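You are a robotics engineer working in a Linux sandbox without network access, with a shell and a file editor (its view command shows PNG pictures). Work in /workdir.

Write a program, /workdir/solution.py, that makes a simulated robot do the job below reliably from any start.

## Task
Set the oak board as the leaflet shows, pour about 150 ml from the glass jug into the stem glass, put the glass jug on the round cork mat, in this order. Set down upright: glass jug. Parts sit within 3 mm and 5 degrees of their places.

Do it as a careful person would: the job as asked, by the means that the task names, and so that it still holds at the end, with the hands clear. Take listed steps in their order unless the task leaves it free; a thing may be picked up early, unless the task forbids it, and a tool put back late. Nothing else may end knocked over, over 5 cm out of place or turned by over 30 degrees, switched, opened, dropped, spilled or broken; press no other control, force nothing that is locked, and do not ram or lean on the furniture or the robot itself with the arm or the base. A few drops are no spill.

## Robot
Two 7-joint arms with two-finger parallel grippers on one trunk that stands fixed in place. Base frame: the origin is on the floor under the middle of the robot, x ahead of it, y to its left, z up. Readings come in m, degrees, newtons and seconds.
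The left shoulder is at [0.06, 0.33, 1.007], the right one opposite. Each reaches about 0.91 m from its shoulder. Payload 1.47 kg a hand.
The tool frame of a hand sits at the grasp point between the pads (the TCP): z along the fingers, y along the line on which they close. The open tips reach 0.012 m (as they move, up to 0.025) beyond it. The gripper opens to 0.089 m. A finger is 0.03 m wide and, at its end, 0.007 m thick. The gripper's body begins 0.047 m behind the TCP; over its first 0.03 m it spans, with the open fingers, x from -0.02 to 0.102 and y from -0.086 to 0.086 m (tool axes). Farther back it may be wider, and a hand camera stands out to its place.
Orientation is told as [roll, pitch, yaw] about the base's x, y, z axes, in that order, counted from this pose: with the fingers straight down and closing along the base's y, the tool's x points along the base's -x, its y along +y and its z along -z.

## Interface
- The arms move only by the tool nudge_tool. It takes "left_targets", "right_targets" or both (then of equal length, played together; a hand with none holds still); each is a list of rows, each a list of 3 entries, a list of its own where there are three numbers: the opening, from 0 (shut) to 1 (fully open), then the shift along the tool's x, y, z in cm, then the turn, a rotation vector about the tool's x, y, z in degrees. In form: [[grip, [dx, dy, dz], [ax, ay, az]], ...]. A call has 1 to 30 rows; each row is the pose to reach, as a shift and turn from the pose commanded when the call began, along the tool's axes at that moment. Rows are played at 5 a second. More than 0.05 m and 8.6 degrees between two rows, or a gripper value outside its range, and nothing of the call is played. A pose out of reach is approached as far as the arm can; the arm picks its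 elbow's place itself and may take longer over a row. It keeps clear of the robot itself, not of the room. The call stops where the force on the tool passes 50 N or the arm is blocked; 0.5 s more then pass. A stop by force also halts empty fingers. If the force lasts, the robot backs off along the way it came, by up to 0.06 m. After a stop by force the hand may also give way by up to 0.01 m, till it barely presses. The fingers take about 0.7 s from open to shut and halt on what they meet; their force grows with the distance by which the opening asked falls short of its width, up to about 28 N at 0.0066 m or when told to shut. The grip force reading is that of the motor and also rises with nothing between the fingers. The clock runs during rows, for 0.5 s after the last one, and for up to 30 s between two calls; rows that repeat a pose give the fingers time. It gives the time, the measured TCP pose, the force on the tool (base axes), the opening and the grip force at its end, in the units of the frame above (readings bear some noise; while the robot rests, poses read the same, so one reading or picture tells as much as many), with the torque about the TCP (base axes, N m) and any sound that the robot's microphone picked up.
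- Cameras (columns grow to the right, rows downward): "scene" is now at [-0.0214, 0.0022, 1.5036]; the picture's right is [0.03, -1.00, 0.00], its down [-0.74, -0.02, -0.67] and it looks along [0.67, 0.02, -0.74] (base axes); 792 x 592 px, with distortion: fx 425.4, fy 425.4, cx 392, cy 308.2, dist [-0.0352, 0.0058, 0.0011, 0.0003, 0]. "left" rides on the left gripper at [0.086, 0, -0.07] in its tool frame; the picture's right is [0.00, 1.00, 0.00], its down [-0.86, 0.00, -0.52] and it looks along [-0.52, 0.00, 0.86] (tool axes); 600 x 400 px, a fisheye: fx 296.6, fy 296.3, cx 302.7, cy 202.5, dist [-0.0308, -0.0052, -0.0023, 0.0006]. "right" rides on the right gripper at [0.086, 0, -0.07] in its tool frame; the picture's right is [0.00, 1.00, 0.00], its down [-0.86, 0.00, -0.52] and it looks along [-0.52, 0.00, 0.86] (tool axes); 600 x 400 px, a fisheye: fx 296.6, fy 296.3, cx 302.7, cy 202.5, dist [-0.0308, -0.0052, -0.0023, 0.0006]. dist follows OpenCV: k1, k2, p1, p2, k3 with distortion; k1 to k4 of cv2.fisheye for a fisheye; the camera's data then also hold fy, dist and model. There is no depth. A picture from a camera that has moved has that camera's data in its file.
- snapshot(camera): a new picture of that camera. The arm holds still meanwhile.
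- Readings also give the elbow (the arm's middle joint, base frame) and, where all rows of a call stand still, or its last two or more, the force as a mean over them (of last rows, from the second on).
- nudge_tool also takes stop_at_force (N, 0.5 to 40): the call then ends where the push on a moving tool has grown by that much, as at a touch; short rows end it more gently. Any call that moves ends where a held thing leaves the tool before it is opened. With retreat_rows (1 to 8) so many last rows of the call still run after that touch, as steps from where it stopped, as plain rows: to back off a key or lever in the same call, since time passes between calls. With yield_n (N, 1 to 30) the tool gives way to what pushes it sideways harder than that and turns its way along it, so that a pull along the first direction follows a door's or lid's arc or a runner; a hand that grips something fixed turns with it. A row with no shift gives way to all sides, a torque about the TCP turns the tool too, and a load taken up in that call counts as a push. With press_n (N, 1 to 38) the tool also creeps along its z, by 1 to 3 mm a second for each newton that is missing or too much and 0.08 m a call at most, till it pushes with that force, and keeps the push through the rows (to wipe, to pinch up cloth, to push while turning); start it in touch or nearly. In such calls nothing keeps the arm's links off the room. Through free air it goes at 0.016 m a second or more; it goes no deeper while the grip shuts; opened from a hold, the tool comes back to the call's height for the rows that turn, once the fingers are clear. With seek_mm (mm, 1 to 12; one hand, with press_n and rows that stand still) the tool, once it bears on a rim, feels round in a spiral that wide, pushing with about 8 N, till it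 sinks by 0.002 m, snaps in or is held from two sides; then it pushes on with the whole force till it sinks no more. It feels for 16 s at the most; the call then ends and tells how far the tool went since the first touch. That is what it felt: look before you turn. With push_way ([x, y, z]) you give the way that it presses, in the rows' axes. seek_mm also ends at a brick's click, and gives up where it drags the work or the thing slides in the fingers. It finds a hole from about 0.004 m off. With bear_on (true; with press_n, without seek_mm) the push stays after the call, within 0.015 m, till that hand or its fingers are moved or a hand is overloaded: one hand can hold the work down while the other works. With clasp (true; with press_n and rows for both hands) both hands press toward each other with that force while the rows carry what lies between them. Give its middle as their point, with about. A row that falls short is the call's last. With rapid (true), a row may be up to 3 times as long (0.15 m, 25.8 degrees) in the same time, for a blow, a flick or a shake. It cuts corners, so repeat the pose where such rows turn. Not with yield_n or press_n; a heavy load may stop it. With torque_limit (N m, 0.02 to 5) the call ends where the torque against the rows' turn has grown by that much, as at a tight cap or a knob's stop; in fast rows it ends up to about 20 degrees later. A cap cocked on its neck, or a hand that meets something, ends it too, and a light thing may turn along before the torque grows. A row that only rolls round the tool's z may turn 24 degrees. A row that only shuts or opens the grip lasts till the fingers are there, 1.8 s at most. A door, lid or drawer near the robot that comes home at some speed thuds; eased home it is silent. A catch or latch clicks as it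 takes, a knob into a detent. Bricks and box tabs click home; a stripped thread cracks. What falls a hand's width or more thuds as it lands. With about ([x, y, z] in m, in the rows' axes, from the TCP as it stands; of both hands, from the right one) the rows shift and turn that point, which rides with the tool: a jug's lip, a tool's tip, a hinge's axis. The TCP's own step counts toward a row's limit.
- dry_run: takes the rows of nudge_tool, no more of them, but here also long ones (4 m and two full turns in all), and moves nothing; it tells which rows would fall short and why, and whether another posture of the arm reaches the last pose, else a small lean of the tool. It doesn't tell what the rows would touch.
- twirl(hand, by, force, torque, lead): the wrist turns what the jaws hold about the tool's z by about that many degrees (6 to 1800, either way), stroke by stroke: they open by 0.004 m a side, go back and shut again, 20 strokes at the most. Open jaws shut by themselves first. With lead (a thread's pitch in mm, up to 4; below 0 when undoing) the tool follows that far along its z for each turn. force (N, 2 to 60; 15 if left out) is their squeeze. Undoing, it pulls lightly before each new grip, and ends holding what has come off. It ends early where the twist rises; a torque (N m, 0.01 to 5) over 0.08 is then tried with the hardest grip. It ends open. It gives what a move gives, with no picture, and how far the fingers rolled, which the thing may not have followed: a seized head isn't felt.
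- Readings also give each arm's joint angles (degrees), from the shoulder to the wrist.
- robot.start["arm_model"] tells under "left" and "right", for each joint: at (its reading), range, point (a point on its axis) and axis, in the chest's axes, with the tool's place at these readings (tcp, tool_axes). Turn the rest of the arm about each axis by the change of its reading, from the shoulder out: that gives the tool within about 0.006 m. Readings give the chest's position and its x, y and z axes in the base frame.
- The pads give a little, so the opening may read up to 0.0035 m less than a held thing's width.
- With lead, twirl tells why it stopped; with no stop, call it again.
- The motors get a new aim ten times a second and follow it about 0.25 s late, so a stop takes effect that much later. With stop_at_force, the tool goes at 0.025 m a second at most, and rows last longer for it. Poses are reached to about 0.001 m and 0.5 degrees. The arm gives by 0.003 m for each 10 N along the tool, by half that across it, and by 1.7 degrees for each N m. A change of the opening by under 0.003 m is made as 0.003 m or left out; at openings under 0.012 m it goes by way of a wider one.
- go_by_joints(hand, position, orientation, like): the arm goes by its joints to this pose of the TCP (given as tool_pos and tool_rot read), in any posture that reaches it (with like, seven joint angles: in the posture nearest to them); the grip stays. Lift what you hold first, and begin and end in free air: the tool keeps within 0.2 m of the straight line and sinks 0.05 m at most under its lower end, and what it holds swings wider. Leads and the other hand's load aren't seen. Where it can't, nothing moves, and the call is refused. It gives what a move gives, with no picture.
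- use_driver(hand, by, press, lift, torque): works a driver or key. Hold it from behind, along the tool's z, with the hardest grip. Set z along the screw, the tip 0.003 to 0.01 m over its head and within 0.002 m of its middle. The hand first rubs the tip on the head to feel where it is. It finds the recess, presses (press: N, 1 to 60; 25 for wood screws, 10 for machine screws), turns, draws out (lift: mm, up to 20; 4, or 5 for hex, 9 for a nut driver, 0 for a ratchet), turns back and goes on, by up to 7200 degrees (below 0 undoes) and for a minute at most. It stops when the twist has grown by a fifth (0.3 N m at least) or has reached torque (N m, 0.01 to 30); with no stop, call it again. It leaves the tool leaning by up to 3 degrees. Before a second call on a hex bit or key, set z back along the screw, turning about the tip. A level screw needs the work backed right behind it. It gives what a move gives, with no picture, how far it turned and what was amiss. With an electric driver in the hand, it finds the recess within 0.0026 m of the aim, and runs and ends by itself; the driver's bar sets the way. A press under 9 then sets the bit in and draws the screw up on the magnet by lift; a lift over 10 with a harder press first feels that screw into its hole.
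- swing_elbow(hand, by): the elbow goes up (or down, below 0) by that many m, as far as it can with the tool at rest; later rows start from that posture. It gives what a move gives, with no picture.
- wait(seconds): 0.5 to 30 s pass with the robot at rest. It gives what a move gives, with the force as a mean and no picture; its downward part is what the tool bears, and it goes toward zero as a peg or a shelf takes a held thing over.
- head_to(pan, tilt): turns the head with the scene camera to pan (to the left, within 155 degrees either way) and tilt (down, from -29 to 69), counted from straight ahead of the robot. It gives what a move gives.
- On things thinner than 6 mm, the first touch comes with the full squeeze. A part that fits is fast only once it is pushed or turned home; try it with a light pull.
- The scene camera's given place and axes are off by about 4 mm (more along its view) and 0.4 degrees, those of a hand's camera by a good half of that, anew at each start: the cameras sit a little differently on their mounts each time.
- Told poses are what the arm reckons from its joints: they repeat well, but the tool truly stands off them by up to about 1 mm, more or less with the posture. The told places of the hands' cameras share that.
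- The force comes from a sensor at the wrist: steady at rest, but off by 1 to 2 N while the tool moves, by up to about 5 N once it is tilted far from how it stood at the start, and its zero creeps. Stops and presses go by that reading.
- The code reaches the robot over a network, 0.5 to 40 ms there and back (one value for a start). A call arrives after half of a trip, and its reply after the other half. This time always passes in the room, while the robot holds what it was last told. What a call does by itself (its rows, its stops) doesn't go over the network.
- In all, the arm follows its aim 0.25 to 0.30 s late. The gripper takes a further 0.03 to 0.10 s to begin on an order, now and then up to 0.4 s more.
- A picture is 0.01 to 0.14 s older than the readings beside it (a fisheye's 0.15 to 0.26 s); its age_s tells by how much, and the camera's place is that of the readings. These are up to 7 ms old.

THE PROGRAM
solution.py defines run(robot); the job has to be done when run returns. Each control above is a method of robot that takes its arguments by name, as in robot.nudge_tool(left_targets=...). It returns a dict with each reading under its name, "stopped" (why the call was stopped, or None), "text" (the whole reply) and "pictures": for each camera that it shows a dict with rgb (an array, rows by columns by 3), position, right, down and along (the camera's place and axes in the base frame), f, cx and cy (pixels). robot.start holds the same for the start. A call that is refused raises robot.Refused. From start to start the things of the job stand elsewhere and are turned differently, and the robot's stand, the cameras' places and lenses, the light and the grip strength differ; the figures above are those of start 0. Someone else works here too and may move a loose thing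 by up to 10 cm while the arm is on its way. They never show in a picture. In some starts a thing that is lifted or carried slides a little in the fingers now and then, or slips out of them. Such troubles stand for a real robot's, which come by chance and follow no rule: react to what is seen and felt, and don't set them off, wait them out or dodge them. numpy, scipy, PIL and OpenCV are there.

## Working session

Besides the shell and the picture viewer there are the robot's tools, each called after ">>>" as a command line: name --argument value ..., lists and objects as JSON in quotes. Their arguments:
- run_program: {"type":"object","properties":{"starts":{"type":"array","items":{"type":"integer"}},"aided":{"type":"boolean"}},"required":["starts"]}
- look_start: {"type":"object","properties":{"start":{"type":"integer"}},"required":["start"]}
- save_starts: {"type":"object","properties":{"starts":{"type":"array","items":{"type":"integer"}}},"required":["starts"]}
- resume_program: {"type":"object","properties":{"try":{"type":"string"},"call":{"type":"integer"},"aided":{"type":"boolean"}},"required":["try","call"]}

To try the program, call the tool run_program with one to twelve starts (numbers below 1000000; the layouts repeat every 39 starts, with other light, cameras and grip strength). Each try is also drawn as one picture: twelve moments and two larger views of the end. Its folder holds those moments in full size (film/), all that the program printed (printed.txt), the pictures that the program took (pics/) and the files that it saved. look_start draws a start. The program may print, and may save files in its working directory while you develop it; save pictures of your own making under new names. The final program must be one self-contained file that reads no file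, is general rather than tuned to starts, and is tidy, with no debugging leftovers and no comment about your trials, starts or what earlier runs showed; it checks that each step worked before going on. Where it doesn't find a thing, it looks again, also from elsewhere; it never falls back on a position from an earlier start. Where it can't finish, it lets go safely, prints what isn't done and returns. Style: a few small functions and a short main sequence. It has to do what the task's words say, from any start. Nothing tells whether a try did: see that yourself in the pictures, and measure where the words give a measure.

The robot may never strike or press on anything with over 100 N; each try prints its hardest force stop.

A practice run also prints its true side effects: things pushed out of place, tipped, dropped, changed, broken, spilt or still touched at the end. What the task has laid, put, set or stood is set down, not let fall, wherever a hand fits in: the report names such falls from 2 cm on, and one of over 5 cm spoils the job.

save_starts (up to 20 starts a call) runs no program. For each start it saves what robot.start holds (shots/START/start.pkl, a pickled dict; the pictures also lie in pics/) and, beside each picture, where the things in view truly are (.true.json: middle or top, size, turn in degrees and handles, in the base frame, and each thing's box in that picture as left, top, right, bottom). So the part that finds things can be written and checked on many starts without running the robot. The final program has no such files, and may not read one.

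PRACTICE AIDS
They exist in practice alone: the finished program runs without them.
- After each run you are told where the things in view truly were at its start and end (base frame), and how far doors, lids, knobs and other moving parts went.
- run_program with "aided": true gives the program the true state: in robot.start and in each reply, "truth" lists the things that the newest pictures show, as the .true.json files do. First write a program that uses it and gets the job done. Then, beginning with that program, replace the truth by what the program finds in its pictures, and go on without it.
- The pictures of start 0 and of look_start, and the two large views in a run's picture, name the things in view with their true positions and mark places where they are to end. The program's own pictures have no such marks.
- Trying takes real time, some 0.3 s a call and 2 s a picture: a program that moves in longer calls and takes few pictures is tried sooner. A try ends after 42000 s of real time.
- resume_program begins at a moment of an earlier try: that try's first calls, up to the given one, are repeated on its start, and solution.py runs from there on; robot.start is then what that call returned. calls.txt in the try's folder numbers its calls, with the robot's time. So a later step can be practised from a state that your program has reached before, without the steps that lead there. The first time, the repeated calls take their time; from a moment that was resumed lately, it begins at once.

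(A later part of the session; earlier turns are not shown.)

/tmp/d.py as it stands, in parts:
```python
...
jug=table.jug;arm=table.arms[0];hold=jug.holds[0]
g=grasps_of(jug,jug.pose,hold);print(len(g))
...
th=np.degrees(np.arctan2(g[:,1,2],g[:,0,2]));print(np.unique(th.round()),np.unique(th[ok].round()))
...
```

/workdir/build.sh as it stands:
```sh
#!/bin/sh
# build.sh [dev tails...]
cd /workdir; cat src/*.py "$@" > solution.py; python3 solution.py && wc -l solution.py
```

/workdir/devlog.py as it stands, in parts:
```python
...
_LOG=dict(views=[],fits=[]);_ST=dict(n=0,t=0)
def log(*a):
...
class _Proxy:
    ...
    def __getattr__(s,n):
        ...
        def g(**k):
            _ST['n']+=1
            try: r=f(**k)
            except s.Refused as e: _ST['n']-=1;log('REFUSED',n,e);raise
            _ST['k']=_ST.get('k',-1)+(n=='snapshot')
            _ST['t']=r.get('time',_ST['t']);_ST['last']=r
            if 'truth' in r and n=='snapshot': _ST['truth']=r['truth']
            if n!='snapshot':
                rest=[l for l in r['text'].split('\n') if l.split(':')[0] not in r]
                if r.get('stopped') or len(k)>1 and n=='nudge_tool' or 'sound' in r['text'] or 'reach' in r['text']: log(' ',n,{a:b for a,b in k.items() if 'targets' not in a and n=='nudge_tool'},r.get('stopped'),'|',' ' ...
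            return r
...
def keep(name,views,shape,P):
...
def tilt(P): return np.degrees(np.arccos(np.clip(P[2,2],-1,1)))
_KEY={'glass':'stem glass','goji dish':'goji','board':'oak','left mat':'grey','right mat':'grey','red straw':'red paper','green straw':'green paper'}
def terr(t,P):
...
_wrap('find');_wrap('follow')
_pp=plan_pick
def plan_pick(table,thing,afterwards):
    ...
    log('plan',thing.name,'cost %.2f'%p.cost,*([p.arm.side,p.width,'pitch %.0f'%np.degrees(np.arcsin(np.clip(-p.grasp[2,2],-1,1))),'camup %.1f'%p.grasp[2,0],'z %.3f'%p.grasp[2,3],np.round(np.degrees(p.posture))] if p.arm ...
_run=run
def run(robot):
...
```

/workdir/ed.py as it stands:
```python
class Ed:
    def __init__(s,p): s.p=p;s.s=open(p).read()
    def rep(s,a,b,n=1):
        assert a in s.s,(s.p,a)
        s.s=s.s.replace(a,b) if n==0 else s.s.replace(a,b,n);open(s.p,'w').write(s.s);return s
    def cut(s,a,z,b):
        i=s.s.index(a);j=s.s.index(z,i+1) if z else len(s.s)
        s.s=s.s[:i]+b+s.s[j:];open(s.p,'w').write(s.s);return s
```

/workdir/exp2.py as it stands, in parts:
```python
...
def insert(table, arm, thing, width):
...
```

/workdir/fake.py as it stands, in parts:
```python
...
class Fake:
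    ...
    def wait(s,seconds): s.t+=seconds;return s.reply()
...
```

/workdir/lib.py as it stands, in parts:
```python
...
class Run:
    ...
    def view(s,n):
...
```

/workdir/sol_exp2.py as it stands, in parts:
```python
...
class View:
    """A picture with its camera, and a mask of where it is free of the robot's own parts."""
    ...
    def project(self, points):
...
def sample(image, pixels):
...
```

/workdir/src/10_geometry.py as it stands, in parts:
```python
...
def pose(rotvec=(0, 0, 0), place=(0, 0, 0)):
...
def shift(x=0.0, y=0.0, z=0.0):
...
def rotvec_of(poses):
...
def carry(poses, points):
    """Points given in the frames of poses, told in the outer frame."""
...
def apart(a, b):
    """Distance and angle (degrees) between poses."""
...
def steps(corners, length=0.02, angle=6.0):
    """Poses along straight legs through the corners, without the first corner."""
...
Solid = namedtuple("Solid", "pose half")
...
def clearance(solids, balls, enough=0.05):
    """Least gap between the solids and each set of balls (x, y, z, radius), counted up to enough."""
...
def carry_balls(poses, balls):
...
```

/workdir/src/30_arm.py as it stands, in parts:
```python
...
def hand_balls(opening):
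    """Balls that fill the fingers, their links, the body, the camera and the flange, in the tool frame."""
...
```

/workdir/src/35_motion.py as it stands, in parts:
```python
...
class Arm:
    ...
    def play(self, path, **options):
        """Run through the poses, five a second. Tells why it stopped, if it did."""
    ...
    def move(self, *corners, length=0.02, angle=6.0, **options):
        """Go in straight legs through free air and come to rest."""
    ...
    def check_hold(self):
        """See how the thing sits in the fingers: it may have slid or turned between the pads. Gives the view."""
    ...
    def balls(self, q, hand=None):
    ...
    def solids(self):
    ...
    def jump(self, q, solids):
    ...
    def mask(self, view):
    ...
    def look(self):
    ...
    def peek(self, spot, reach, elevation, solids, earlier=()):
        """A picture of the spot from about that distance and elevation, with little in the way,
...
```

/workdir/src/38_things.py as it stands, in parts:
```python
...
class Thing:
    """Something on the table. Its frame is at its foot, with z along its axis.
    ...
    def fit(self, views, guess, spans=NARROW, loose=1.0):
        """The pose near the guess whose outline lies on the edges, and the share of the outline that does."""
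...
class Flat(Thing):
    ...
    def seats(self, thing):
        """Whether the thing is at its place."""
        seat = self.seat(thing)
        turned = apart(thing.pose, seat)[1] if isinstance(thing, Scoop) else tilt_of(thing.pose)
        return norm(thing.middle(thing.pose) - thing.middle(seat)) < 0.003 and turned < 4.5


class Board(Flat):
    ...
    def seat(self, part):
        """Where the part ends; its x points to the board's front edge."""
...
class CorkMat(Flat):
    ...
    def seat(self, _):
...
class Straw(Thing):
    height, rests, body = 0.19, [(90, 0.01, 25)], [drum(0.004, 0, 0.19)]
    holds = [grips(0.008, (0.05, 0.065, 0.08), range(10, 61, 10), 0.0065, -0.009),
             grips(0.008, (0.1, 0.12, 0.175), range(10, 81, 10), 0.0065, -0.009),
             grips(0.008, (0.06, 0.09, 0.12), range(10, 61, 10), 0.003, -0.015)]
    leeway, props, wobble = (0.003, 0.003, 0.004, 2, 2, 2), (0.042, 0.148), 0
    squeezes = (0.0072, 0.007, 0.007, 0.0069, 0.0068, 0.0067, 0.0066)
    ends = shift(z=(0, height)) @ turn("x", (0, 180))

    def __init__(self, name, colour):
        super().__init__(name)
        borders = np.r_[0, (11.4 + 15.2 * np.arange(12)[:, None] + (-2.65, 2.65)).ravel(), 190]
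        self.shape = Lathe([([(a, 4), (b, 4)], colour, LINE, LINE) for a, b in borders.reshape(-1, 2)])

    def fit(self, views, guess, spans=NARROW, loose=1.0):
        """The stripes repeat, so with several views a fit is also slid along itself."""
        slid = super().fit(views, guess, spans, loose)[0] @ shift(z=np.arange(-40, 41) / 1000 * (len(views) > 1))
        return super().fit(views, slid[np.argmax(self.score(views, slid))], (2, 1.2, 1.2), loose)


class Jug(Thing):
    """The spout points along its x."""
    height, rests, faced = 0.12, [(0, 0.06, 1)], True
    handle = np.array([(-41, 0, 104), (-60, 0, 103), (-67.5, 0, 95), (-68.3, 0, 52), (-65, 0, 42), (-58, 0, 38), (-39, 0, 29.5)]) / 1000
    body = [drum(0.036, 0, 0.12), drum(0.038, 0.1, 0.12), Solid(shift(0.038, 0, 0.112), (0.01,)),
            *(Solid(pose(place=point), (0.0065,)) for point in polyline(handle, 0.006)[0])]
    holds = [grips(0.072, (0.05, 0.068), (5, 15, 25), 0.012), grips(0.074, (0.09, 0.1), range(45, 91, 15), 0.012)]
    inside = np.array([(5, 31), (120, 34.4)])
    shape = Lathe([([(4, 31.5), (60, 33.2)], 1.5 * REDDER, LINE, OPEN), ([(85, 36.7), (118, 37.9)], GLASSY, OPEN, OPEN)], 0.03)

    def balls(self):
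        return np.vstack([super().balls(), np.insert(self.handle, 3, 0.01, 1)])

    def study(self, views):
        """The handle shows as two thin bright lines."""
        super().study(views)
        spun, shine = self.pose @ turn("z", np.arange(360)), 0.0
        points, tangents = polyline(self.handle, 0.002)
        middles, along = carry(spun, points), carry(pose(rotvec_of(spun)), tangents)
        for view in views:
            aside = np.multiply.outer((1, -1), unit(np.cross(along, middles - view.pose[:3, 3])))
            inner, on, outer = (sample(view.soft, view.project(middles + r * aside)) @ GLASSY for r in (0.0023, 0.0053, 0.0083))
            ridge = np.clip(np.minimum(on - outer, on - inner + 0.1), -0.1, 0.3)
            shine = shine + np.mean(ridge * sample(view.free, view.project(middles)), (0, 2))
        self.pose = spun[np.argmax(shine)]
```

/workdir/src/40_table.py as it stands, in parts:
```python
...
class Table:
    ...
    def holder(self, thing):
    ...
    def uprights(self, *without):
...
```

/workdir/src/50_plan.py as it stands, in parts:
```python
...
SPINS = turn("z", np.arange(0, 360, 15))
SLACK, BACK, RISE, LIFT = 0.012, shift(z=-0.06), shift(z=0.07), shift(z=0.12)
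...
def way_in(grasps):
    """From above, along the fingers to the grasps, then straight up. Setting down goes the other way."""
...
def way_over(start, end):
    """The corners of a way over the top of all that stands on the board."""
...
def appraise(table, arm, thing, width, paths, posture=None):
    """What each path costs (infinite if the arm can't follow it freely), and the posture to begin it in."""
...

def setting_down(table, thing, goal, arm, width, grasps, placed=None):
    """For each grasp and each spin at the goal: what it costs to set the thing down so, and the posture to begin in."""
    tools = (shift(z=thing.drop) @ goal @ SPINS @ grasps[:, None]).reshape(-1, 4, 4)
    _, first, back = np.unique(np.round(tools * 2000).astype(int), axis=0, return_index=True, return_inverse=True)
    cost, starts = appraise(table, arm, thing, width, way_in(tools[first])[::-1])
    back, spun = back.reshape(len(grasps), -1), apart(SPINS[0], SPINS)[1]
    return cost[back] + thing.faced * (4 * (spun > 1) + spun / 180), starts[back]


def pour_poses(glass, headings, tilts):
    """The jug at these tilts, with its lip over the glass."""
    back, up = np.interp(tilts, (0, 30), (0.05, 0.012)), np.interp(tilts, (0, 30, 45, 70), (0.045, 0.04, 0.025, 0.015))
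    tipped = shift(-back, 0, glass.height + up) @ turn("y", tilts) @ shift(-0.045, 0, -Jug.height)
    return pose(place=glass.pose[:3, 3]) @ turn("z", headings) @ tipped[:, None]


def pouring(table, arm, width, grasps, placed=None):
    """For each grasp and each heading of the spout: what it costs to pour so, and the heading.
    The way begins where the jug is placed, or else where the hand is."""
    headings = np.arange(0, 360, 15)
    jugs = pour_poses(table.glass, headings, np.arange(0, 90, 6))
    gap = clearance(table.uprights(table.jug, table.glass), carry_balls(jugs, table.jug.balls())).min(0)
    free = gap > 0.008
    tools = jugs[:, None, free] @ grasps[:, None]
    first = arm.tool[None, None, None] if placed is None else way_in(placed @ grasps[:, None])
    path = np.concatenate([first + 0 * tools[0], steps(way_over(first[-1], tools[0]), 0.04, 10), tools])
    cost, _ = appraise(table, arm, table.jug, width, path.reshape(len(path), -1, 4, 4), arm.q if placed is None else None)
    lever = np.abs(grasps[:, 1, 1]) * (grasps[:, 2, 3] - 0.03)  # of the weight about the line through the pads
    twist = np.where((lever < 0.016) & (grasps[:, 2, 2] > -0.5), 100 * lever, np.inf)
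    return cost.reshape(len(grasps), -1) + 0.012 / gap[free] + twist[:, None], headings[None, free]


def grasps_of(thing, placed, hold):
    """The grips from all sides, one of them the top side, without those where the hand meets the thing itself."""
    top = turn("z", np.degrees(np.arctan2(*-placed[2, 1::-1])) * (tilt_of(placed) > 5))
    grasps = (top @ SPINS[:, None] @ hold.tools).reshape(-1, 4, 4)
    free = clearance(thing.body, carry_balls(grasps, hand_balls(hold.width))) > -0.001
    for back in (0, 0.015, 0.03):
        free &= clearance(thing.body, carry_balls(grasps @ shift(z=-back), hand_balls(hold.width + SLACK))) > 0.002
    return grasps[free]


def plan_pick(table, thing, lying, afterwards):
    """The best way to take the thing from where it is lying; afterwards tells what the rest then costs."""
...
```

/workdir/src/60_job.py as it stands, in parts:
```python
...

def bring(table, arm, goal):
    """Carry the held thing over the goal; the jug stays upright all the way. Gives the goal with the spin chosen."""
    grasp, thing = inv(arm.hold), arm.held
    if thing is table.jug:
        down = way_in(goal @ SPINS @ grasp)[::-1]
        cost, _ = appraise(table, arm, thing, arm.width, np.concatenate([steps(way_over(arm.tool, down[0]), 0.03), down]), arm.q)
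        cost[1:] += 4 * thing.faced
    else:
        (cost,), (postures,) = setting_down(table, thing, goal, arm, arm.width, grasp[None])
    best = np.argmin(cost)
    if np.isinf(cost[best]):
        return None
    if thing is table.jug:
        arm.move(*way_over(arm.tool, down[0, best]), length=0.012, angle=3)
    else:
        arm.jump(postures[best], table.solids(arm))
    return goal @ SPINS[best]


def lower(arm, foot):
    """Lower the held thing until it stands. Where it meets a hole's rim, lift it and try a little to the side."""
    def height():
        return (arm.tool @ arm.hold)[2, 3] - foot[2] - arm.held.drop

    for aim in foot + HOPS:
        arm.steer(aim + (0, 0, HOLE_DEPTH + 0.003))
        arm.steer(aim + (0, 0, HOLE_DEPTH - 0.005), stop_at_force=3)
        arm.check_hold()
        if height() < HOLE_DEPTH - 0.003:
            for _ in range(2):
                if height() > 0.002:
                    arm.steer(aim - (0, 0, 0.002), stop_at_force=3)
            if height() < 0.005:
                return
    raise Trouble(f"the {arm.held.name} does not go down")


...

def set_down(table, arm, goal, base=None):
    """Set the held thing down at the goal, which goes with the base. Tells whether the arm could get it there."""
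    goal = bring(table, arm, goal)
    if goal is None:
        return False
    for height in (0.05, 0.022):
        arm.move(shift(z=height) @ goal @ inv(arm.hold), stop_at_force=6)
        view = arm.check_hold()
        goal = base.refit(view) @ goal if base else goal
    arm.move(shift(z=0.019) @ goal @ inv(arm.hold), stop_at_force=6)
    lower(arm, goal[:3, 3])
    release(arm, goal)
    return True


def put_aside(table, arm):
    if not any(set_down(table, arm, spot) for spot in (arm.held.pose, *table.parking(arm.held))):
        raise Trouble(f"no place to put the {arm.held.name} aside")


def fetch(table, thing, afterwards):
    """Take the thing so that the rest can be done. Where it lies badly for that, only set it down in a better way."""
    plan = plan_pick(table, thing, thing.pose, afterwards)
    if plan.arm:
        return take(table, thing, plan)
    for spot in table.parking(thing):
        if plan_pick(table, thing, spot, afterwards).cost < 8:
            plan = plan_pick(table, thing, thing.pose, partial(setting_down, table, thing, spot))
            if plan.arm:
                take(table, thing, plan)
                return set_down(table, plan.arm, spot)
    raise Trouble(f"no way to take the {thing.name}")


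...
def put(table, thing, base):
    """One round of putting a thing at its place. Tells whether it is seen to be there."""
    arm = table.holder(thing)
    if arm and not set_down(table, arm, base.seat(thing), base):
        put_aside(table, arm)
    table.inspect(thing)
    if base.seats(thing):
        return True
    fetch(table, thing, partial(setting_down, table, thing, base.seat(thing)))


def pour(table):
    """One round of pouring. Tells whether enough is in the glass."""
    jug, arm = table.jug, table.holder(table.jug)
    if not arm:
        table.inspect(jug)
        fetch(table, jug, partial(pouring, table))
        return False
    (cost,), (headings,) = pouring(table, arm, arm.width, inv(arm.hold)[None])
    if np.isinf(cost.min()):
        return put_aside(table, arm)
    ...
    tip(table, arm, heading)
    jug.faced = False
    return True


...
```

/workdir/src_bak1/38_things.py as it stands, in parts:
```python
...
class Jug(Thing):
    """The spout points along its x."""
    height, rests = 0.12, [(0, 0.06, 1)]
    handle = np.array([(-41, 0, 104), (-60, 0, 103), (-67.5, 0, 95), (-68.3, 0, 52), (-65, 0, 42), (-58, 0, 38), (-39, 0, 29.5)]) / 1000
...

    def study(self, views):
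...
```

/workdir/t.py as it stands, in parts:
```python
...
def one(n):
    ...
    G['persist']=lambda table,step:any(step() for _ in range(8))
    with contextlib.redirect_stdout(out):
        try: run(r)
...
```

```bash
cd /workdir && cat >> /tmp/d.py <<'EOF'
i=[k for k in range(len(g)) if abs(abs(th[k])-90)<1]
hand=hand_balls(.084)
for k in i:
    tools=jugs[:,14:]@g[k]
    gap=clearance(table.uprights(jug),carry_balls(tools,hand)).min(0)
    c,_=appraise(table,arm,jug,.072,tools)
    print(th[k].round(),g[k][2].round(2),(gap*1000).round(),c.round(1))
EOF
python3 /tmp/d.py | tail -14
```

```text
[ 0.003 -0.016 -0.036 -0.035 -0.015 -0.008 -0.004 -0.016 -0.036 -0.035 -0.015  0.004 -0.     0.004  0.018  0.041  0.05   0.05   0.05   0.05   0.05   0.047  0.036  0.021]
[[210 225 240 255 270 285 300 315 330 345]] inf
90.0 [ 1.    0.   -0.09  0.07] [ -6.  -6.  -6.  -6.  -6.  -6.  -6. -11. -12. -20.] [inf inf inf inf inf inf inf inf inf inf]
90.0 [-1.   -0.   -0.09  0.07] [ -6.  -6.  -6.  -6.  -6.  -6.  -6. -11. -12. -20.] [inf inf inf inf inf inf inf inf inf inf]
90.0 [ 0.97  0.   -0.26  0.07] [ -6.  -6.  -6.  -6.  -6.  -6.  -6. -15. -18. -20.] [inf inf inf inf inf inf inf inf inf inf]
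90.0 [-0.97 -0.   -0.26  0.07] [ -6.  -6.  -6.  -6.  -6.  -6.  -6. -15. -18. -20.] [inf inf inf inf inf inf inf inf inf inf]
90.0 [ 0.91  0.   -0.42  0.07] [ -7.  -7.  -7.  -7.  -7.  -7.  -9. -19. -20. -18.] [inf inf inf inf inf inf inf inf inf inf]
90.0 [-0.91 -0.   -0.42  0.07] [ -7.  -7.  -7.  -7.  -7.  -7.  -9. -19. -20. -18.] [inf inf inf inf inf inf inf inf inf inf]
-90.0 [ 1.    0.   -0.09  0.07] [-65. -65. -58. -60. -54. -35.  -6.  -6.  -6.  -6.] [inf inf inf inf inf inf inf inf inf inf]
-90.0 [-1.   -0.   -0.09  0.07] [-65. -65. -58. -60. -54. -35.  -6.  -6.  -6.  -6.] [inf inf inf inf inf inf inf inf inf inf]
-90.0 [ 0.97  0.   -0.26  0.07] [-40. -64. -64. -62. -62. -65. -19.  -6.  -6.  -6.] [inf inf inf inf inf inf inf inf inf inf]
-90.0 [-0.97 -0.   -0.26  0.07] [-40. -64. -64. -62. -62. -65. -19.  -6.  -6.  -6.] [inf inf inf inf inf inf inf inf inf inf]
-90.0 [ 0.91  0.   -0.42  0.07] [-19. -41. -50. -50. -59. -61. -49.  -7.  -7.  -7.] [inf inf inf inf inf inf inf inf inf inf]
-90.0 [-0.91 -0.   -0.42  0.07] [-19. -41. -50. -50. -59. -61. -49.  -7.  -7.  -7.] [inf inf inf inf inf inf inf inf inf inf]
```

```bash
cd /workdir && python3 - <<'EOF'
from ed import Ed
Ed('src/50_plan.py').rep("(0.05, 0.012)), np.interp(tilts, (0, 30, 45, 70), (0.045, 0.04, 0.025, 0.015))","(0.07, 0.012)), np.interp(tilts, (0, 30, 45, 70), (0.08, 0.07, 0.028, 0.015))")
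EOF
cat >> /tmp/d.py <<'EOF'
for k in range(0,len(g),6):
    tools=jugs[:,18]@g[k]
    print(th[k].round(),g[k][2].round(2),(1000*clearance(table.glass.solids(),carry_balls(tools,hand))).round())
print((1000*clearance(table.glass.solids(),carry_balls(jugs[:,18],jug.balls()))).round())
EOF
python3 /tmp/d.py | tail -37
```

```text
[[210 225 240 255 270 285 300 315 330 345]] inf
90.0 [ 1.    0.   -0.09  0.07] [ -0.  -0.  -0.  -0.  -0.  -0.  -0. -11. -12. -20.] [inf inf inf inf inf inf inf inf inf inf]
90.0 [-1.   -0.   -0.09  0.07] [ -0.  -0.  -0.  -0.  -0.  -0.  -0. -11. -12. -20.] [inf inf inf inf inf inf inf inf inf inf]
90.0 [ 0.97  0.   -0.26  0.07] [ -0.  -0.  -0.  -0.  -0.  -0.  -0. -15. -14. -20.] [inf inf inf inf inf inf inf inf inf inf]
90.0 [-0.97 -0.   -0.26  0.07] [ -0.  -0.  -0.  -0.  -0.  -0.  -0. -15. -14. -20.] [inf inf inf inf inf inf inf inf inf inf]
90.0 [ 0.91  0.   -0.42  0.07] [ -4.  -4.  -4.  -4.  -4.  -4.  -4. -19. -20. -17.] [inf inf inf inf inf inf inf inf inf inf]
90.0 [-0.91 -0.   -0.42  0.07] [ -4.  -4.  -4.  -4.  -4.  -4.  -4. -19. -20. -17.] [inf inf inf inf inf inf inf inf inf inf]
-90.0 [ 1.    0.   -0.09  0.07] [-63. -65. -58. -59. -51. -35.  -0.  -0.  -0.  -0.] [inf inf inf inf inf inf inf inf inf inf]
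-90.0 [-1.   -0.   -0.09  0.07] [-63. -65. -58. -59. -51. -35.  -0.  -0.  -0.  -0.] [inf inf inf inf inf inf inf inf inf inf]
-90.0 [ 0.97  0.   -0.26  0.07] [-38. -55. -56. -62. -63. -65. -19.  -0.  -0.  -0.] [inf inf inf inf inf inf inf inf inf inf]
-90.0 [-0.97 -0.   -0.26  0.07] [-38. -55. -56. -62. -63. -65. -19.  -0.  -0.  -0.] [inf inf inf inf inf inf inf inf inf inf]
-90.0 [ 0.91  0.   -0.42  0.07] [-19. -17. -19. -44. -59. -61. -49.  -4.  -4.  -4.] [inf inf inf inf inf inf inf inf inf inf]
-90.0 [-0.91 -0.   -0.42  0.07] [-19. -17. -19. -44. -59. -61. -49.  -4.  -4.  -4.] [inf inf inf inf inf inf inf inf inf inf]
75.0 [ 1.    0.   -0.09  0.07] [36. 30. 26. 21. 17. 14. 10.  4.  4.  6.  9. 11. 12. 14. 17.]
90.0 [ 0.97  0.   -0.26  0.07] [33. 28. 23. 18. 14. 12.  3. -0.  0.  3.  5.  7.  9. 10. 13.]
105.0 [ 1.    0.   -0.09  0.07] [ 21.  14.   8.   3.  -1.  -4. -16. -13.  -9.  -5.  -1.   3.   6.   9.  12.]
120.0 [ 1.    0.   -0.09  0.05] [ -1.  -8. -14. -19. -23. -27. -29. -24. -17. -10.  -3.   4.  10.  17.  19.]
120.0 [ 1.    0.   -0.09  0.07] [ 16.  10.   4.  -2.  -7. -11. -30. -30. -27. -22. -17. -11.  -6.  -0.   5.]
135.0 [ 1.    0.   -0.09  0.05] [ -1.  -8. -14. -21. -26. -31. -41. -35. -29. -21. -13.  -5.   3.   2.   1.]
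135.0 [ 1.    0.   -0.09  0.07] [ 14.   7.   2.  -4. -10. -16. -32. -44. -38. -33. -27. -20. -13.  -6.   1.]
150.0 [ 1.    0.   -0.09  0.05] [-13. -21. -28. -34. -35. -34. -36. -34. -31. -26. -20. -13. -13. -14. -15.]
150.0 [ 1.    0.   -0.09  0.07] [ -5.  -6. -10. -17. -23. -28. -34. -39. -36. -33. -30. -25. -20. -15.  -9.]
165.0 [ 1.    0.   -0.09  0.05] [-32. -33. -33. -35. -41. -46. -62. -60. -51. -46. -42. -36. -30. -29. -32.]
165.0 [ 1.    0.   -0.09  0.07] [-31. -33. -34. -34. -35. -35. -51. -59. -63. -57. -49. -46. -41. -36. -29.]
180.0 [ 0.97  0.   -0.26  0.05] [-30. -38. -46. -52. -57. -58. -56. -47. -56. -62. -56. -51. -51. -51. -50.]
180.0 [ 0.97  0.   -0.26  0.07] [-12. -20. -28. -35. -41. -46. -59. -57. -47. -52. -61. -59. -54. -53. -53.]
-165.0 [ 0.91  0.   -0.42  0.05] [-10. -19. -26. -33. -33. -32. -34. -51. -61. -66. -60. -53. -50. -50. -48.]
-150.0 [ 1.    0.   -0.09  0.05] [-13. -21. -28. -34. -35. -34. -36. -34. -31. -26. -20. -13. -13. -14. -15.]
-150.0 [ 1.    0.   -0.09  0.07] [ -5.  -6. -10. -17. -23. -28. -34. -39. -36. -33. -30. -25. -20. -15.  -9.]
-135.0 [ 1.    0.   -0.09  0.05] [ -1.  -8. -14. -21. -26. -31. -41. -35. -29. -21. -13.  -5.   3.   2.   1.]
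-135.0 [ 1.    0.   -0.09  0.07] [ 14.   7.   2.  -4. -10. -16. -32. -44. -38. -33. -27. -20. -13.  -6.   1.]
-120.0 [ 1.    0.   -0.09  0.05] [ -1.  -8. -14. -19. -23. -27. -29. -24. -17. -10.  -3.   4.  10.  17.  19.]
-120.0 [ 1.    0.   -0.09  0.07] [ 16.  10.   4.  -2.  -7. -11. -30. -30. -27. -22. -17. -11.  -6.  -0.   5.]
-105.0 [ 0.91  0.   -0.42  0.05] [ 18.  11.   6.   2.  -1.  -3. -17. -13. -10.  -7.  -3.   0.   4.   8.  12.]
-105.0 [ 0.91  0.   -0.42  0.07] [ 33.  27.  22.  18.  14.  12.  -6. -20. -19. -16. -13. -10.  -8.  -5.  -3.]
-90.0 [ 0.91  0.   -0.42  0.07] [34. 29. 24. 19. 15. 13.  4. -4. -3. -1.  1.  3.  5.  6.  8.]
[39. 35. 31. 27. 23. 19. 16. 11.  8.  9. 10. 10. 11. 13. 16.]
```

```bash
cd /workdir && python3 - <<'EOF'
from ed import Ed
Ed('src/50_plan.py').rep("(0.07, 0.012)), np.interp(tilts, (0, 30, 45, 70), (0.08, 0.07, 0.028, 0.015))","(0.06, 0.016)), np.interp(tilts, (30, 45, 60, 85), (0.065, 0.042, 0.029, 0.018))")
EOF
python3 /tmp/d.py | sed -n 5,21p; timeout 500 python3 t.py 0 1 2 3
```

```text
[[  0  75  90 210 225 240 255 270 285 300 315 330 345]] inf
90.0 [ 1.    0.   -0.09  0.07] [  6.   6.   6.   6.   6.   6.   6.  -8. -12. -20.] [inf inf 2.1 2.1 2.1 2.2 2.2 inf inf inf]
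90.0 [-1.   -0.   -0.09  0.07] [  6.   6.   6.   6.   6.   6.   6.  -8. -12. -20.] [2.4 2.3 inf inf inf inf 2.4 inf inf inf]
90.0 [ 0.97  0.   -0.26  0.07] [  4.   4.   4.   4.   4.   4.   4. -13. -10. -20.] [inf inf 3.1 3.  3.  3.1 3.2 inf inf inf]
90.0 [-0.97 -0.   -0.26  0.07] [  4.   4.   4.   4.   4.   4.   4. -13. -10. -20.] [3.4 inf inf inf inf 3.4 3.2 inf inf inf]
90.0 [ 0.91  0.   -0.42  0.07] [  1.   1.   1.   1.   1.   1.   1. -17. -15. -12.] [inf inf inf inf inf inf inf inf inf inf]
90.0 [-0.91 -0.   -0.42  0.07] [  1.   1.   1.   1.   1.   1.   1. -17. -15. -12.] [inf inf inf inf inf inf inf inf inf inf]
-90.0 [ 1.    0.   -0.09  0.07] [-63. -63. -60. -58. -49. -31.   6.   6.   6.   6.] [inf inf inf inf inf inf inf inf inf inf]
-90.0 [-1.   -0.   -0.09  0.07] [-63. -63. -60. -58. -49. -31.   6.   6.   6.   6.] [inf inf inf inf inf inf inf inf inf inf]
-90.0 [ 0.97  0.   -0.26  0.07] [-38. -62. -58. -65. -64. -64. -14.   4.   4.   4.] [inf inf inf inf inf inf inf inf inf inf]
-90.0 [-0.97 -0.   -0.26  0.07] [-38. -62. -58. -65. -64. -64. -14.   4.   4.   4.] [inf inf inf inf inf inf inf inf inf inf]
-90.0 [ 0.91  0.   -0.42  0.07] [-16. -31. -30. -43. -58. -59. -46.   1.   1.   1.] [inf inf inf inf inf inf inf inf inf inf]
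-90.0 [-0.91 -0.   -0.42  0.07] [-16. -31. -30. -43. -58. -59. -46.   1.   1.   1.] [inf inf inf inf inf inf inf inf inf inf]
75.0 [ 1.    0.   -0.09  0.07] [23. 21. 19. 17. 15. 14. 15. 15. 13. 14. 15. 17. 19. 21. 22.]
90.0 [ 0.97  0.   -0.26  0.07] [19. 16. 14. 12. 10. 10.  6.  4.  5.  8. 10. 12. 15. 16. 18.]
105.0 [ 1.    0.   -0.09  0.07] [  4.   0.  -2.  -4.  -6.  -7. -12. -10.  -6.  -2.   2.   6.  10.  13.  16.]
120.0 [ 1.    0.   -0.09  0.05] [-17. -21. -25. -28. -30. -31. -27. -21. -14.  -7.   0.   7.  14.  20.  20.]
0 [733s 133p cpu 89] ses:r1.2 hem:r1.3 chi:r1.2 goj:r1.2 str:r2.1 sco:r5.8 sco:l1.2 gla:l2.7* red:l3.0 gre:l1.4 jug(17):l2.7* jug:l4.7 
1 [1003s 178p cpu 182] ses:r1.2 hem:r1.3 chi:r1.3 goj:r1.2 str:r2.1 sco:r5.6 sco:r1.7 gla:l2.8* red:l5.1 gre:l1.4 jug(3):l1.3 jug(6):l1.3 jug(5):l1.3 jug(3):l1.3 jug(5):l1.3 jug(12):l1.3 jug(6):l1.4 jug(6):l1.6 Not done: pour 150 ml, put the jug on the cork mat
2 [786s 141p cpu 76] ses:r1.2 hem:r1.3 chi:r1.3 goj:r1.2 str:r2.1 sco:r5.7 sco:l1.2 gla:l1.6 red:l3.1 gre:l1.5 jug(3):l5.7 jug(5):l2.7* jug:l4.5 
3 [691s 127p cpu 65] ses:r1.2 hem:r1.2 chi:r1.3 goj:r1.2 str:r1.5 sco:r5.6 sco:l1.3 gla:l2.3 red:l3.1 gre:l1.5 jug(3):l2.0 jug:l5.7 TROUBLE no place to put the jug aside ['put', 'put_aside']
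```

```bash
cd /workdir && python3 - <<'EOF'
from ed import Ed
e=Ed('src/50_plan.py')
e.cut("def setting_down(","def pour_poses(",'''def carrying(table, arm, width, grasps, placed, tools):
    """What it costs to carry the jug upright to paths of tool poses (steps by grasps by choices) and along them,
    from where it is placed, or else from where the hand is."""
    first = arm.tool[None, None, None] if placed is None else way_in(placed @ grasps[:, None])
    paths = np.concatenate([first + 0 * tools[0], steps(way_over(first[-1], tools[0]), 0.03, 8), tools])
    cost, _ = appraise(table, arm, table.jug, width, paths.reshape(len(paths), -1, 4, 4), arm.q if placed is None else None)
    return cost.reshape(len(grasps), -1)


def setting_down(table, thing, goals, arm, width, grasps, placed=None):
    """For each grasp and goal: what it costs to set the thing down so, and the posture to begin that in."""
    tools = shift(z=thing.drop) @ goals @ grasps[:, None]
    if thing is table.jug:
        return carrying(table, arm, width, grasps, placed, way_in(tools)[::-1]), None
    tools = tools.reshape(-1, 4, 4)
    _, first, back = np.unique(np.round(tools * 2000).astype(int), axis=0, return_index=True, return_inverse=True)
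    cost, starts = appraise(table, arm, thing, width, way_in(tools[first])[::-1])
    back, spun = back.reshape(len(grasps), -1), apart(goals[0], goals)[1]
    return cost[back] + thing.faced * (4 * (spun > 1) + spun / 180), starts[back]


''')
e.cut("def pouring(","def grasps_of(",'''def pouring(table, arm, width, grasps, placed=None):
    """For each grasp and heading of the spout: what it costs to pour so and go on to the cork mat, and the heading."""
    jug, headings = table.jug, np.arange(0, 360, 15)
    jugs = pour_poses(table.glass, headings, np.arange(0, 90, 6))
    gap = clearance(table.uprights(jug, table.glass), carry_balls(jugs, jug.balls())).min(0)
    free, steady = gap > 0.008, (np.abs(grasps[:, 1, 1]) < 0.4) & (grasps[:, 2, 2] > -0.55)  # else it swings between the pads
    cost = np.full((len(grasps), free.sum()), np.inf)
    if free.any() and steady.any():
        last = setting_down(table, jug, table.cork.seat(jug) @ SPINS, arm, width, grasps[steady], placed)[0].min(1, keepdims=True)
        tools = jugs[:, None, free] @ grasps[steady, None]
        cost[steady] = carrying(table, arm, width, grasps[steady], placed, tools) + 0.012 / gap[free] + 0.3 * last
    return cost, headings[free]


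''')
e=Ed('src/60_job.py')
e.cut("def bring(","def lower(",'''def bring(table, arm, goals):
    """Carry the held thing over the goal that comes easiest, and give that; None if the arm reaches none."""
    cost, postures = setting_down(table, arm.held, goals, arm, arm.width, inv(arm.hold)[None])
    best = np.argmin(cost)
    if np.isinf(cost.min()):
        return None
    if arm.held is table.jug:
        arm.move(*way_over(arm.tool, LIFT @ goals[best] @ inv(arm.hold)), length=0.012, angle=3)
    else:
        arm.jump(postures[0, best], table.solids(arm))
    return goals[best]


''')
e.rep("def set_down(table, arm, goal, base=None):","def set_down(table, arm, goals, base=None):").rep("goal = bring(table, arm, goal)","goal = bring(table, arm, goals)")
e.rep("at the goal, which goes with the base.","at one of the goals, which go with the base.")
e.rep("set_down(table, arm, spot) for","set_down(table, arm, spot @ SPINS) for")
e.rep('''            plan = plan_pick(table, thing, thing.pose, partial(setting_down, table, thing, spot))
''','''            goals = spot[None] if thing is table.jug else spot @ SPINS
            plan = plan_pick(table, thing, thing.pose, partial(setting_down, table, thing, goals))
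''').rep("set_down(table, plan.arm, spot)","set_down(table, plan.arm, goals)")
e.rep("set_down(table, arm, base.seat(thing), base)","set_down(table, arm, base.seat(thing) @ SPINS, base)").rep("table, thing, base.seat(thing)))","table, thing, base.seat(thing) @ SPINS))")
e.rep("(cost,), (headings,) = pouring","cost, headings = pouring").rep("    jug.faced = False\n","")
e=Ed('src/38_things.py')
e.rep("height, rests, faced = 0.12, [(0, 0.06, 1)], True","height, rests = 0.12, [(0, 0.06, 1)]").rep("if isinstance(thing, Scoop) else","if thing.faced else")
Ed('t.py').rep("    with contextlib","""    if os.environ.get('ONLY'):
        pt=put
        def put2(table,thing,base):
            if any(k in thing.name for k in os.environ['ONLY'].split(',')): return pt(table,thing,base)
            thing.pose=base.seat(thing);return True
        G['put']=put2
        if 'jug' not in os.environ['ONLY']: G['pour']=lambda t:True
    with contextlib""")
EOF
ONLY=jug timeout 560 python3 t.py
```

```text
0 [166s 26p cpu 21] jug(13):l2.9* jug:l4.5 
1 [160s 26p cpu 15] jug(4):l2.7* jug:l4.4 
2 [164s 26p cpu 29] jug(22):l2.8* jug:l3.4 
3 [159s 26p cpu 13] jug(5):l2.7* jug:l2.8 
4 [164s 26p cpu 17] jug(5):l2.7* jug:l2.9 
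5 [101s 18p cpu 7] jug:l5.4 
6 [164s 26p cpu 15] jug(3):l2.7* jug:l5.3 
7 [166s 26p cpu 32] jug(22):l2.7* jug:l3.5 
8 [171s 26p cpu 23] jug(12):l2.7* jug:l5.7 
9 [206s 34p cpu 23] jug(4):l1.6 jug(8):l2.7* jug:l2.7 
10 [107s 18p cpu 10] jug:l2.7 
11 [159s 26p cpu 15] jug(5):l2.7* jug:l4.2 
12 [158s 26p cpu 12] jug(3):l2.7* jug:l4.0 
13 [156s 26p cpu 13] jug(5):l2.7* jug:l3.7 
14 [161s 26p cpu 20] jug(10):l1.9 jug:l2.7 
15 [157s 26p cpu 13] jug(4):l1.3 jug:l5.2 
16 [101s 18p cpu 7] jug:l2.7 
17 [161s 26p cpu 21] jug(12):l1.4 jug:l4.7 
18 [158s 26p cpu 13] jug(3):l2.7* jug:l3.1 
19 [170s 26p cpu 16] jug(5):l3.6 jug:l6.9 
20 [156s 26p cpu 12] jug(3):l2.7* jug:l3.0 
21 [167s 26p cpu 19] jug(9):l2.7* jug:l2.8 
22 [160s 26p cpu 14] jug(5):l2.7* jug:l3.3 
23 [160s 26p cpu 16] jug(5):l2.7* jug:l2.7 
24 [149s 26p cpu 13] jug(6):l2.7* jug:l5.2 
25 [156s 26p cpu 23] jug(14):l2.7* jug:l4.4 
26 [109s 18p cpu 9] jug:l2.7 
27 [162s 26p cpu 16] jug(5):l2.7* jug:l3.6 
28 [158s 26p cpu 10] jug(3):l2.7* jug:l5.3 
29 [155s 26p cpu 12] jug(3):l2.7* jug:l2.7 
30 [160s 26p cpu 25] jug(13):l1.4 jug:l4.4 
31 [158s 26p cpu 16] jug(5):l1.3 jug:l4.0 
32 [154s 26p cpu 19] jug(6):l1.3 jug:r3.1 
33 [164s 26p cpu 19] jug(6):l2.7* jug:l2.7 
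34 [154s 26p cpu 13] jug(4):l2.7* jug:l2.7 
35 [162s 26p cpu 20] jug(10):l2.7* jug:l2.7 
36 [165s 26p cpu 17] jug(5):l1.8 jug:l6.6 
37 [106s 18p cpu 9] jug:l3.7 
38 [162s 26p cpu 14] jug(3):l1.7 jug:l2.9 
```

```bash
cd /workdir && python3 - <<'EOF'
from ed import Ed
e=Ed('devlog.py')
e.rep("            if 'truth' in r and n=='snapshot': _ST['truth']=r['truth']","""            if 'truth' in r and n=='snapshot': _ST['truth']=r['truth'];_moved(r)""")
e.rep("if r.get('stopped') or len(k)>1 and n=='nudge_tool' or","if r.get('stopped') or")
e.rep("' '.join(rest)[:400]","' '.join(rest)[:150]")
e.cut("_pp=plan_pick","_run=run",'''_WAS={}
def _moved(r):
    for x in r['truth']:
        if 'grey' in x['name']: continue
        c=np.array(x.get('centre',x.get('top')));w=_WAS.get(x['name']);_WAS[x['name']]=c,_ST['n']
        if w and norm(c-w[0])>.003 and _ST.get('busy','?') not in x['name']: log('MOVED',x['name'],1000*(c-w[0]),'since',w[1],'tilt',x.get('tilt'))
_pp=plan_pick
def plan_pick(table,thing,*a):
    t0=_tm.process_time();p=_pp(table,thing,*a)
    if p.arm: log('plan',thing.name,'cost %.2f'%p.cost,p.arm.side,p.width,'pitch %.0f'%np.degrees(np.arcsin(np.clip(-p.grasp[2,2],-1,1))),'camup %.1f'%p.grasp[2,0],'z %.3f'%p.grasp[2,3],np.round(np.degrees(p.posture)),'%.1fs'%(_tm.process_time()-t0))
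    return p
def _after(cls,name,fn,pre=lambda *a,**k:None):
    f=getattr(cls,name)
    def g(*a,**k):
        b=pre(*a,**k);r=f(*a,**k);fn(r,b,*a,**k);return r
    setattr(cls,name,g)
_al=align
def align(*a,**k):
    r=_al(*a,**k);_ST['share']=r[1];return r
def _d(T): return '%s %s'%(np.round(1000*T[:3,3],1),np.round(np.degrees(rotvec_of(T)),1))
def _ch(view,b,a):
    v=View.__new__(View);v.__dict__.update(view.__dict__);v.free=np.ones_like(view.free);v.free[-32:]=0;a.mask(v);v.slot=len(_LOG['views']);_LOG['views'].append(None)
    P=a.tool@a.hold;keep(a.held.name,[v],a.held.shape,P)
    log('hold',_d(inv(b)@a.hold),'sh %.2f'%Thing.fit(a.held,[v],P,(1.2,),.1)[1],'w %.1f F %.1f'%(1000*a.width,a.squeeze),terr(a.held,P))
_after(Arm,'check_hold',_ch,lambda a:a.hold)
def _rf(r,b,f,view): keep(f.name,[view],f.marks,f.pose);log('refit',_d(inv(b)@f.pose),'%.2f'%_ST['share'])
_after(Flat,'refit',_rf,lambda f,v:f.pose)
def _se(r,b,f,t):
    log('SEATS' if r else 'not seated',t.name,*([_d(inv(f.seat(t))@t.pose),terr(t,f.seat(t))] if apart(f.seat(t),t.pose)[0]<.03 else []))
    if r: _ST['busy']='?'
_after(Flat,'seats',_se)
def _co(r,b,a,t,w): _ST['busy']=_KEY.get(t.name,t.name.split()[0]);log('closed %.1f F %.1f'%(1000*a.width,a.squeeze))
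_after(Arm,'close_on',_co)
_after(Arm,'steer',lambda r,b,a,foot,**k:log('steer off',np.round(1000*((a.tool@a.hold)[:3,3]-foot),1),_ST['last'].get(a.side+'_mean force')))
def _rv(r,b,t,views):
    out=[]
    for th in (t.board,t.cork,*t.loose):
        if th.pose is not None and not t.holder(th):
            v=views[-1];seen=sample(v.free,v.project(carry(th.pose,th.shape.probes[0]))).mean()
            _LOG.setdefault('review',[]).append((th.name,th.pose,[v.n for v in views]))
_after(Table,'review',_rv)
_print=print
def print(*a): log('PRINT',*a);_print(*a)
''')
EOF
cat > exp4.py <<'EOF'


def tip(table, arm, heading):
    at=lambda t: pour_poses(table.glass,heading,np.array(t,float))[:,0]@inv(arm.hold)
    other=table.other(arm);S=[]
    sweep=[Solid(pose(place=b[:3]),b[3:]) for b in carry_balls(at([0,30,60,85]),hand_balls(.07)[-7:]).reshape(-1,4)]
    try: other.peek(table.glass.pose[:3,3]+(0,0,0.135),0.19,12,table.solids(other)+sweep)
    except Trouble as e: log(e)
    def note(t,s=1):
        arm.wait(s);log('tilt',t,'%.1f'%tilt(arm.tool@arm.hold),_ST['last'][arm.side+'_mean force'],_ST['last'][arm.side+'_ft_torque'],arm.width)
    def pics(t):
        for a in (arm,other):
            v=a.look();S.append((t,v.n,v.pose,arm.tool@arm.hold,table.glass.pose))
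        log([x for x in _ST['truth'] if 'glass' in x['name']]);_pk.dump(S,open('pour.pkl','wb'))
    arm.check_hold();note(0);note(0,10);pics(0)
    for t in (48,56,62,68,73):
        arm.play(at(np.r_[np.arange(0,t-12,3),np.arange(t-12,t+.1,.5)]))
        note(t);note(t);note(t);pics(t);note(t)
        arm.play(at(np.linspace(t,0,20)));arm.wait(1);note(0,2);arm.check_hold();pics(0)
EOF
cat >> src/38_things.py <<'EOF'
EOF
python3 - <<'EOF'
import sys;sys.path.insert(0,'/workdir')
from ed import Ed
Ed('/workdir/src/38_things.py').rep('''(2, 1.2, 1.2), loose)

''','''(2, 1.2, 1.2), loose)

    def study(self, views):
        self.pose = min(self.pose @ self.ends, key=tilt_of)

''').rep("leeway, props, wobble = (0.003, 0.003, 0.004, 2, 2, 2), (0.042, 0.148), 0","leeway, props = (0.003, 0.003, 0.004, 2, 2, 2), (0.042, 0.148)")
EOF
./build.sh exp4.py devlog.py
```

```text
1439 solution.py
```

>>> run_program --starts '[5,8]' --aided true

```text
start 5: the program crashed; ended at 7 s after 6 calls; force stops 0; side effects: none; picture: runs/019_start5/film.png
truly, at the start (base frame, m): oak board middle [0.665, -0.063, 0.752], turned -88.0 degrees; stem glass middle [0.633, 0.412, 0.833], turned 43.0 degrees; jar of sesame seeds middle [0.556, -0.501, 0.79], turned 127.0 degrees; jar of hemp seeds middle [0.484, -0.471, 0.79], turned 0.0 degrees; jar of chia seeds middle [0.654, -0.333, 0.79], turned 26.0 degrees; covered dish of goji berries middle [0.574, -0.39, 0.77], turned -123.0 degrees; garnish strawberry middle [0.53, -0.268, 0.757], turned -75.0 degrees; wooden seed scoop middle [0.48, -0.371, 0.762], turned 89.0 degrees; red paper straw middle [0.699, 0.254, 0.759], turned 133.0 degrees; green paper straw middle [0.672, 0.283, 0.759], turned 133.0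 degrees; glass jug middle [0.535, 0.32, 0.808], turned 133.0 degrees; round cork mat top [0.48, -0.044, 0.748], turned -88.0 degrees
truly, at the end (base frame, m): oak board middle [0.665, -0.063, 0.752], turned -88.0 degrees; stem glass middle [0.633, 0.412, 0.833], turned 43.0 degrees; jar of sesame seeds middle [0.556, -0.501, 0.79], turned 127.0 degrees; jar of hemp seeds middle [0.484, -0.471, 0.79], turned 0.0 degrees; jar of chia seeds middle [0.654, -0.333, 0.79], turned 26.0 degrees; covered dish of goji berries middle [0.574, -0.39, 0.77], turned -123.0 degrees; garnish strawberry middle [0.53, -0.268, 0.757], turned -75.0 degrees; wooden seed scoop middle [0.48, -0.371, 0.762], turned 89.0 degrees; red paper straw middle [0.699, 0.254, 0.759], turned 133.0 degrees; green paper straw middle [0.672, 0.283, 0.759], turned 133.0 degrees; glass jug middle [0.535, 0.32, 0.808], turned 133.0 degrees; round cork mat top [0.48, -0.044, 0.748], turned -88.0 degrees; dark grey board middle [0.57, -0.4, 0.749], turned -90.0 degrees; dark grey board middle [0.63, 0.327, 0.749], turned 43.0 degrees
Traceback (most recent call last):
  File "solution.py", line 1435, in run
    try: _run(_Proxy(robot))
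         ~~~~^^^^^^^^^^^^^^^
  File "solution.py", line 1318, in run
    while job and persist(table, next(iter(job.values()))):
                  ~~~~~~~^^^^^^^^^^^^^^^^^^^^^^^^^^^^^^^^^
  File "solution.py", line 1303, in persist
    if step():
       ~~~~^^
  File "solution.py", line 991, in survey
    if not self.find(self.board, [above], (0.65, 0), 0.3):
           ~~~~~~~~~^^^^^^^^^^^^^^^^^^^^^^^^^^^^^^^^^^^^^
  File "solution.py", line 1387, in g
    log(name,thing.name,bool(ok),'score %.2f share %.2f'%(thing.score(views,thing.pose),Thing.fit(thing,views,thing.pose,(1.2,))[1]),terr(thing,thing.pose),'%.1fs'%(_tm.process_time()-t0));return ok
    ~~~^^^^^^^^^^^^^^^^^^^^^^^^^^^^^^^^^^^^^^^^^^^^^^^^^^^^^^^^^^^^^^^^^^^^^^^^^^^^^^^^^^^^^^^^^^^^^^^^^^^^^^^^^^^^^^^^^^^^^^^^^^^^^^^^^^^^^^^^^^^^^^^^^^^^^^^^^^^^^^^^^^^^^^^^^^^^^^^^^^^^^
  File "solution.py", line 1348, in log
    with open('log.txt','a') as f: print('[%d %.0f]'%(_ST['n'],_ST['t']),*a,file=f)
                                   ~~~~~^^^^^^^^^^^^^^^^^^^^^^^^^^^^^^^^^^^^^^^^^^^
TypeError: print() got an unexpected keyword argument 'file'

During handling of the above exception, another exception occurred:

Traceback (most recent call last):
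  File "solution.py", line 1436, in run
    except Exception: log(_tb.format_exc());raise
                      ~~~^^^^^^^^^^^^^^^^^^
  File "solution.py", line 1348, in log
    with open('log.txt','a') as f: print('[%d %.0f]'%(_ST['n'],_ST['t']),*a,file=f)
                                   ~~~~~^^^^^^^^^^^^^^^^^^^^^^^^^^^^^^^^^^^^^^^^^^^
TypeError: print() got an unexpected keyword argument 'file'

start 8: the program crashed; ended at 8 s after 6 calls; force stops 0; side effects: none; picture: runs/019_start8/film.png
truly, at the start (base frame, m): oak board middle [0.698, 0.015, 0.752], turned -92.0 degrees; stem glass middle [0.632, 0.297, 0.833], turned -128.0 degrees; jar of sesame seeds middle [0.819, -0.462, 0.76], turned -87.0 degrees; jar of hemp seeds middle [0.683, -0.29, 0.79], turned -166.0 degrees; jar of chia seeds middle [0.669, -0.427, 0.79], turned -151.0 degrees; covered dish of goji berries middle [0.547, -0.462, 0.77], turned 10.0 degrees; garnish strawberry middle [0.577, -0.217, 0.757], turned -5.0 degrees; wooden seed scoop middle [0.53, -0.321, 0.762], turned 89.0 degrees; red paper straw middle [0.543, 0.444, 0.759], turned -38.0 degrees; green paper straw middle [0.575, 0.419, 0.759], turned -38.0 degrees; glass jug middle [0.716, 0.402, 0.808], turned -38.0 degrees; round cork mat top [0.522, -0.103, 0.748], turned -82.0 degrees
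truly, at the end (base frame, m): oak board middle [0.698, 0.015, 0.752], turned -92.0 degrees; stem glass middle [0.632, 0.297, 0.833], turned -128.0 degrees; jar of sesame seeds middle [0.819, -0.462, 0.76], turned -87.0 degrees; jar of hemp seeds middle [0.683, -0.29, 0.79], turned -166.0 degrees; jar of chia seeds middle [0.669, -0.427, 0.79], turned -151.0 degrees; covered dish of goji berries middle [0.547, -0.462, 0.77], turned 10.0 degrees; garnish strawberry middle [0.577, -0.217, 0.757], turned -5.0 degrees; wooden seed scoop middle [0.53, -0.321, 0.762], turned 89.0 degrees; red paper straw middle [0.543, 0.444, 0.759], turned -38.0 degrees; green paper straw middle [0.575, 0.419, 0.759], turned -38.0 degrees; glass jug middle [0.716, 0.402, 0.808], turned -38.0 degrees; round cork mat top [0.522, -0.103, 0.748], turned -82.0 degrees; dark grey board middle [0.623, 0.381, 0.749], turned -128.0 degrees; dark grey board middle [0.62, -0.35, 0.749], turned -90.0 degrees
Traceback (most recent call last):
  File "solution.py", line 1435, in run
    try: _run(_Proxy(robot))
         ~~~~^^^^^^^^^^^^^^^
  File "solution.py", line 1318, in run
    while job and persist(table, next(iter(job.values()))):
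                  ~~~~~~~^^^^^^^^^^^^^^^^^^^^^^^^^^^^^^^^^
  File "solution.py", line 1303, in persist
    if step():
       ~~~~^^
  File "solution.py", line 991, in survey
    if not self.find(self.board, [above], (0.65, 0), 0.3):
           ~~~~~~~~~^^^^^^^^^^^^^^^^^^^^^^^^^^^^^^^^^^^^^
  File "solution.py", line 1387, in g
    log(name,thing.name,bool(ok),'score %.2f share %.2f'%(thing.score(views,thing.pose),Thing.fit(thing,views,thing.pose,(1.2,))[1]),terr(thing,thing.pose),'%.1fs'%(_tm.process_time()-t0));return ok
    ~~~^^^^^^^^^^^^^^^^^^^^^^^^^^^^^^^^^^^^^^^^^^^^^^^^^^^^^^^^^^^^^^^^^^^^^^^^^^^^^^^^^^^^^^^^^^^^^^^^^^^^^^^^^^^^^^^^^^^^^^^^^^^^^^^^^^^^^^^^^^^^^^^^^^^^^^^^^^^^^^^^^^^^^^^^^^^^^^^^^^^^^
  File "solution.py", line 1348, in log
    with open('log.txt','a') as f: print('[%d %.0f]'%(_ST['n'],_ST['t']),*a,file=f)
                                   ~~~~~^^^^^^^^^^^^^^^^^^^^^^^^^^^^^^^^^^^^^^^^^^^
TypeError: print() got an unexpected keyword argument 'file'

During handling of the above exception, another exception occurred:

Traceback (most recent call last):
  File "solution.py", line 1436, in run
    except Exception: log(_tb.format_exc());raise
                      ~~~^^^^^^^^^^^^^^^^^^
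  File "solution.py", line 1348, in log
    with open('log.txt','a') as f: print('[%d %.0f]'%(_ST['n'],_ST['t']),*a,file=f)
                                   ~~~~~^^^^^^^^^^^^^^^^^^^^^^^^^^^^^^^^^^^^^^^^^^^
TypeError: print() got an unexpected keyword argument 'file'
```

```bash
cd /workdir && sed -i "s/as f: print('\[%d/as f: _print('[%d/" devlog.py && python3 - <<'EOF'
from ed import Ed
Ed('devlog.py').rep("except Exception: log(_tb.format_exc());raise","except Exception as e: log(_tb.format_exc());_print('CRASH',repr(e))")
EOF
./build.sh exp4.py devlog.py
```

```text
1439 solution.py
```

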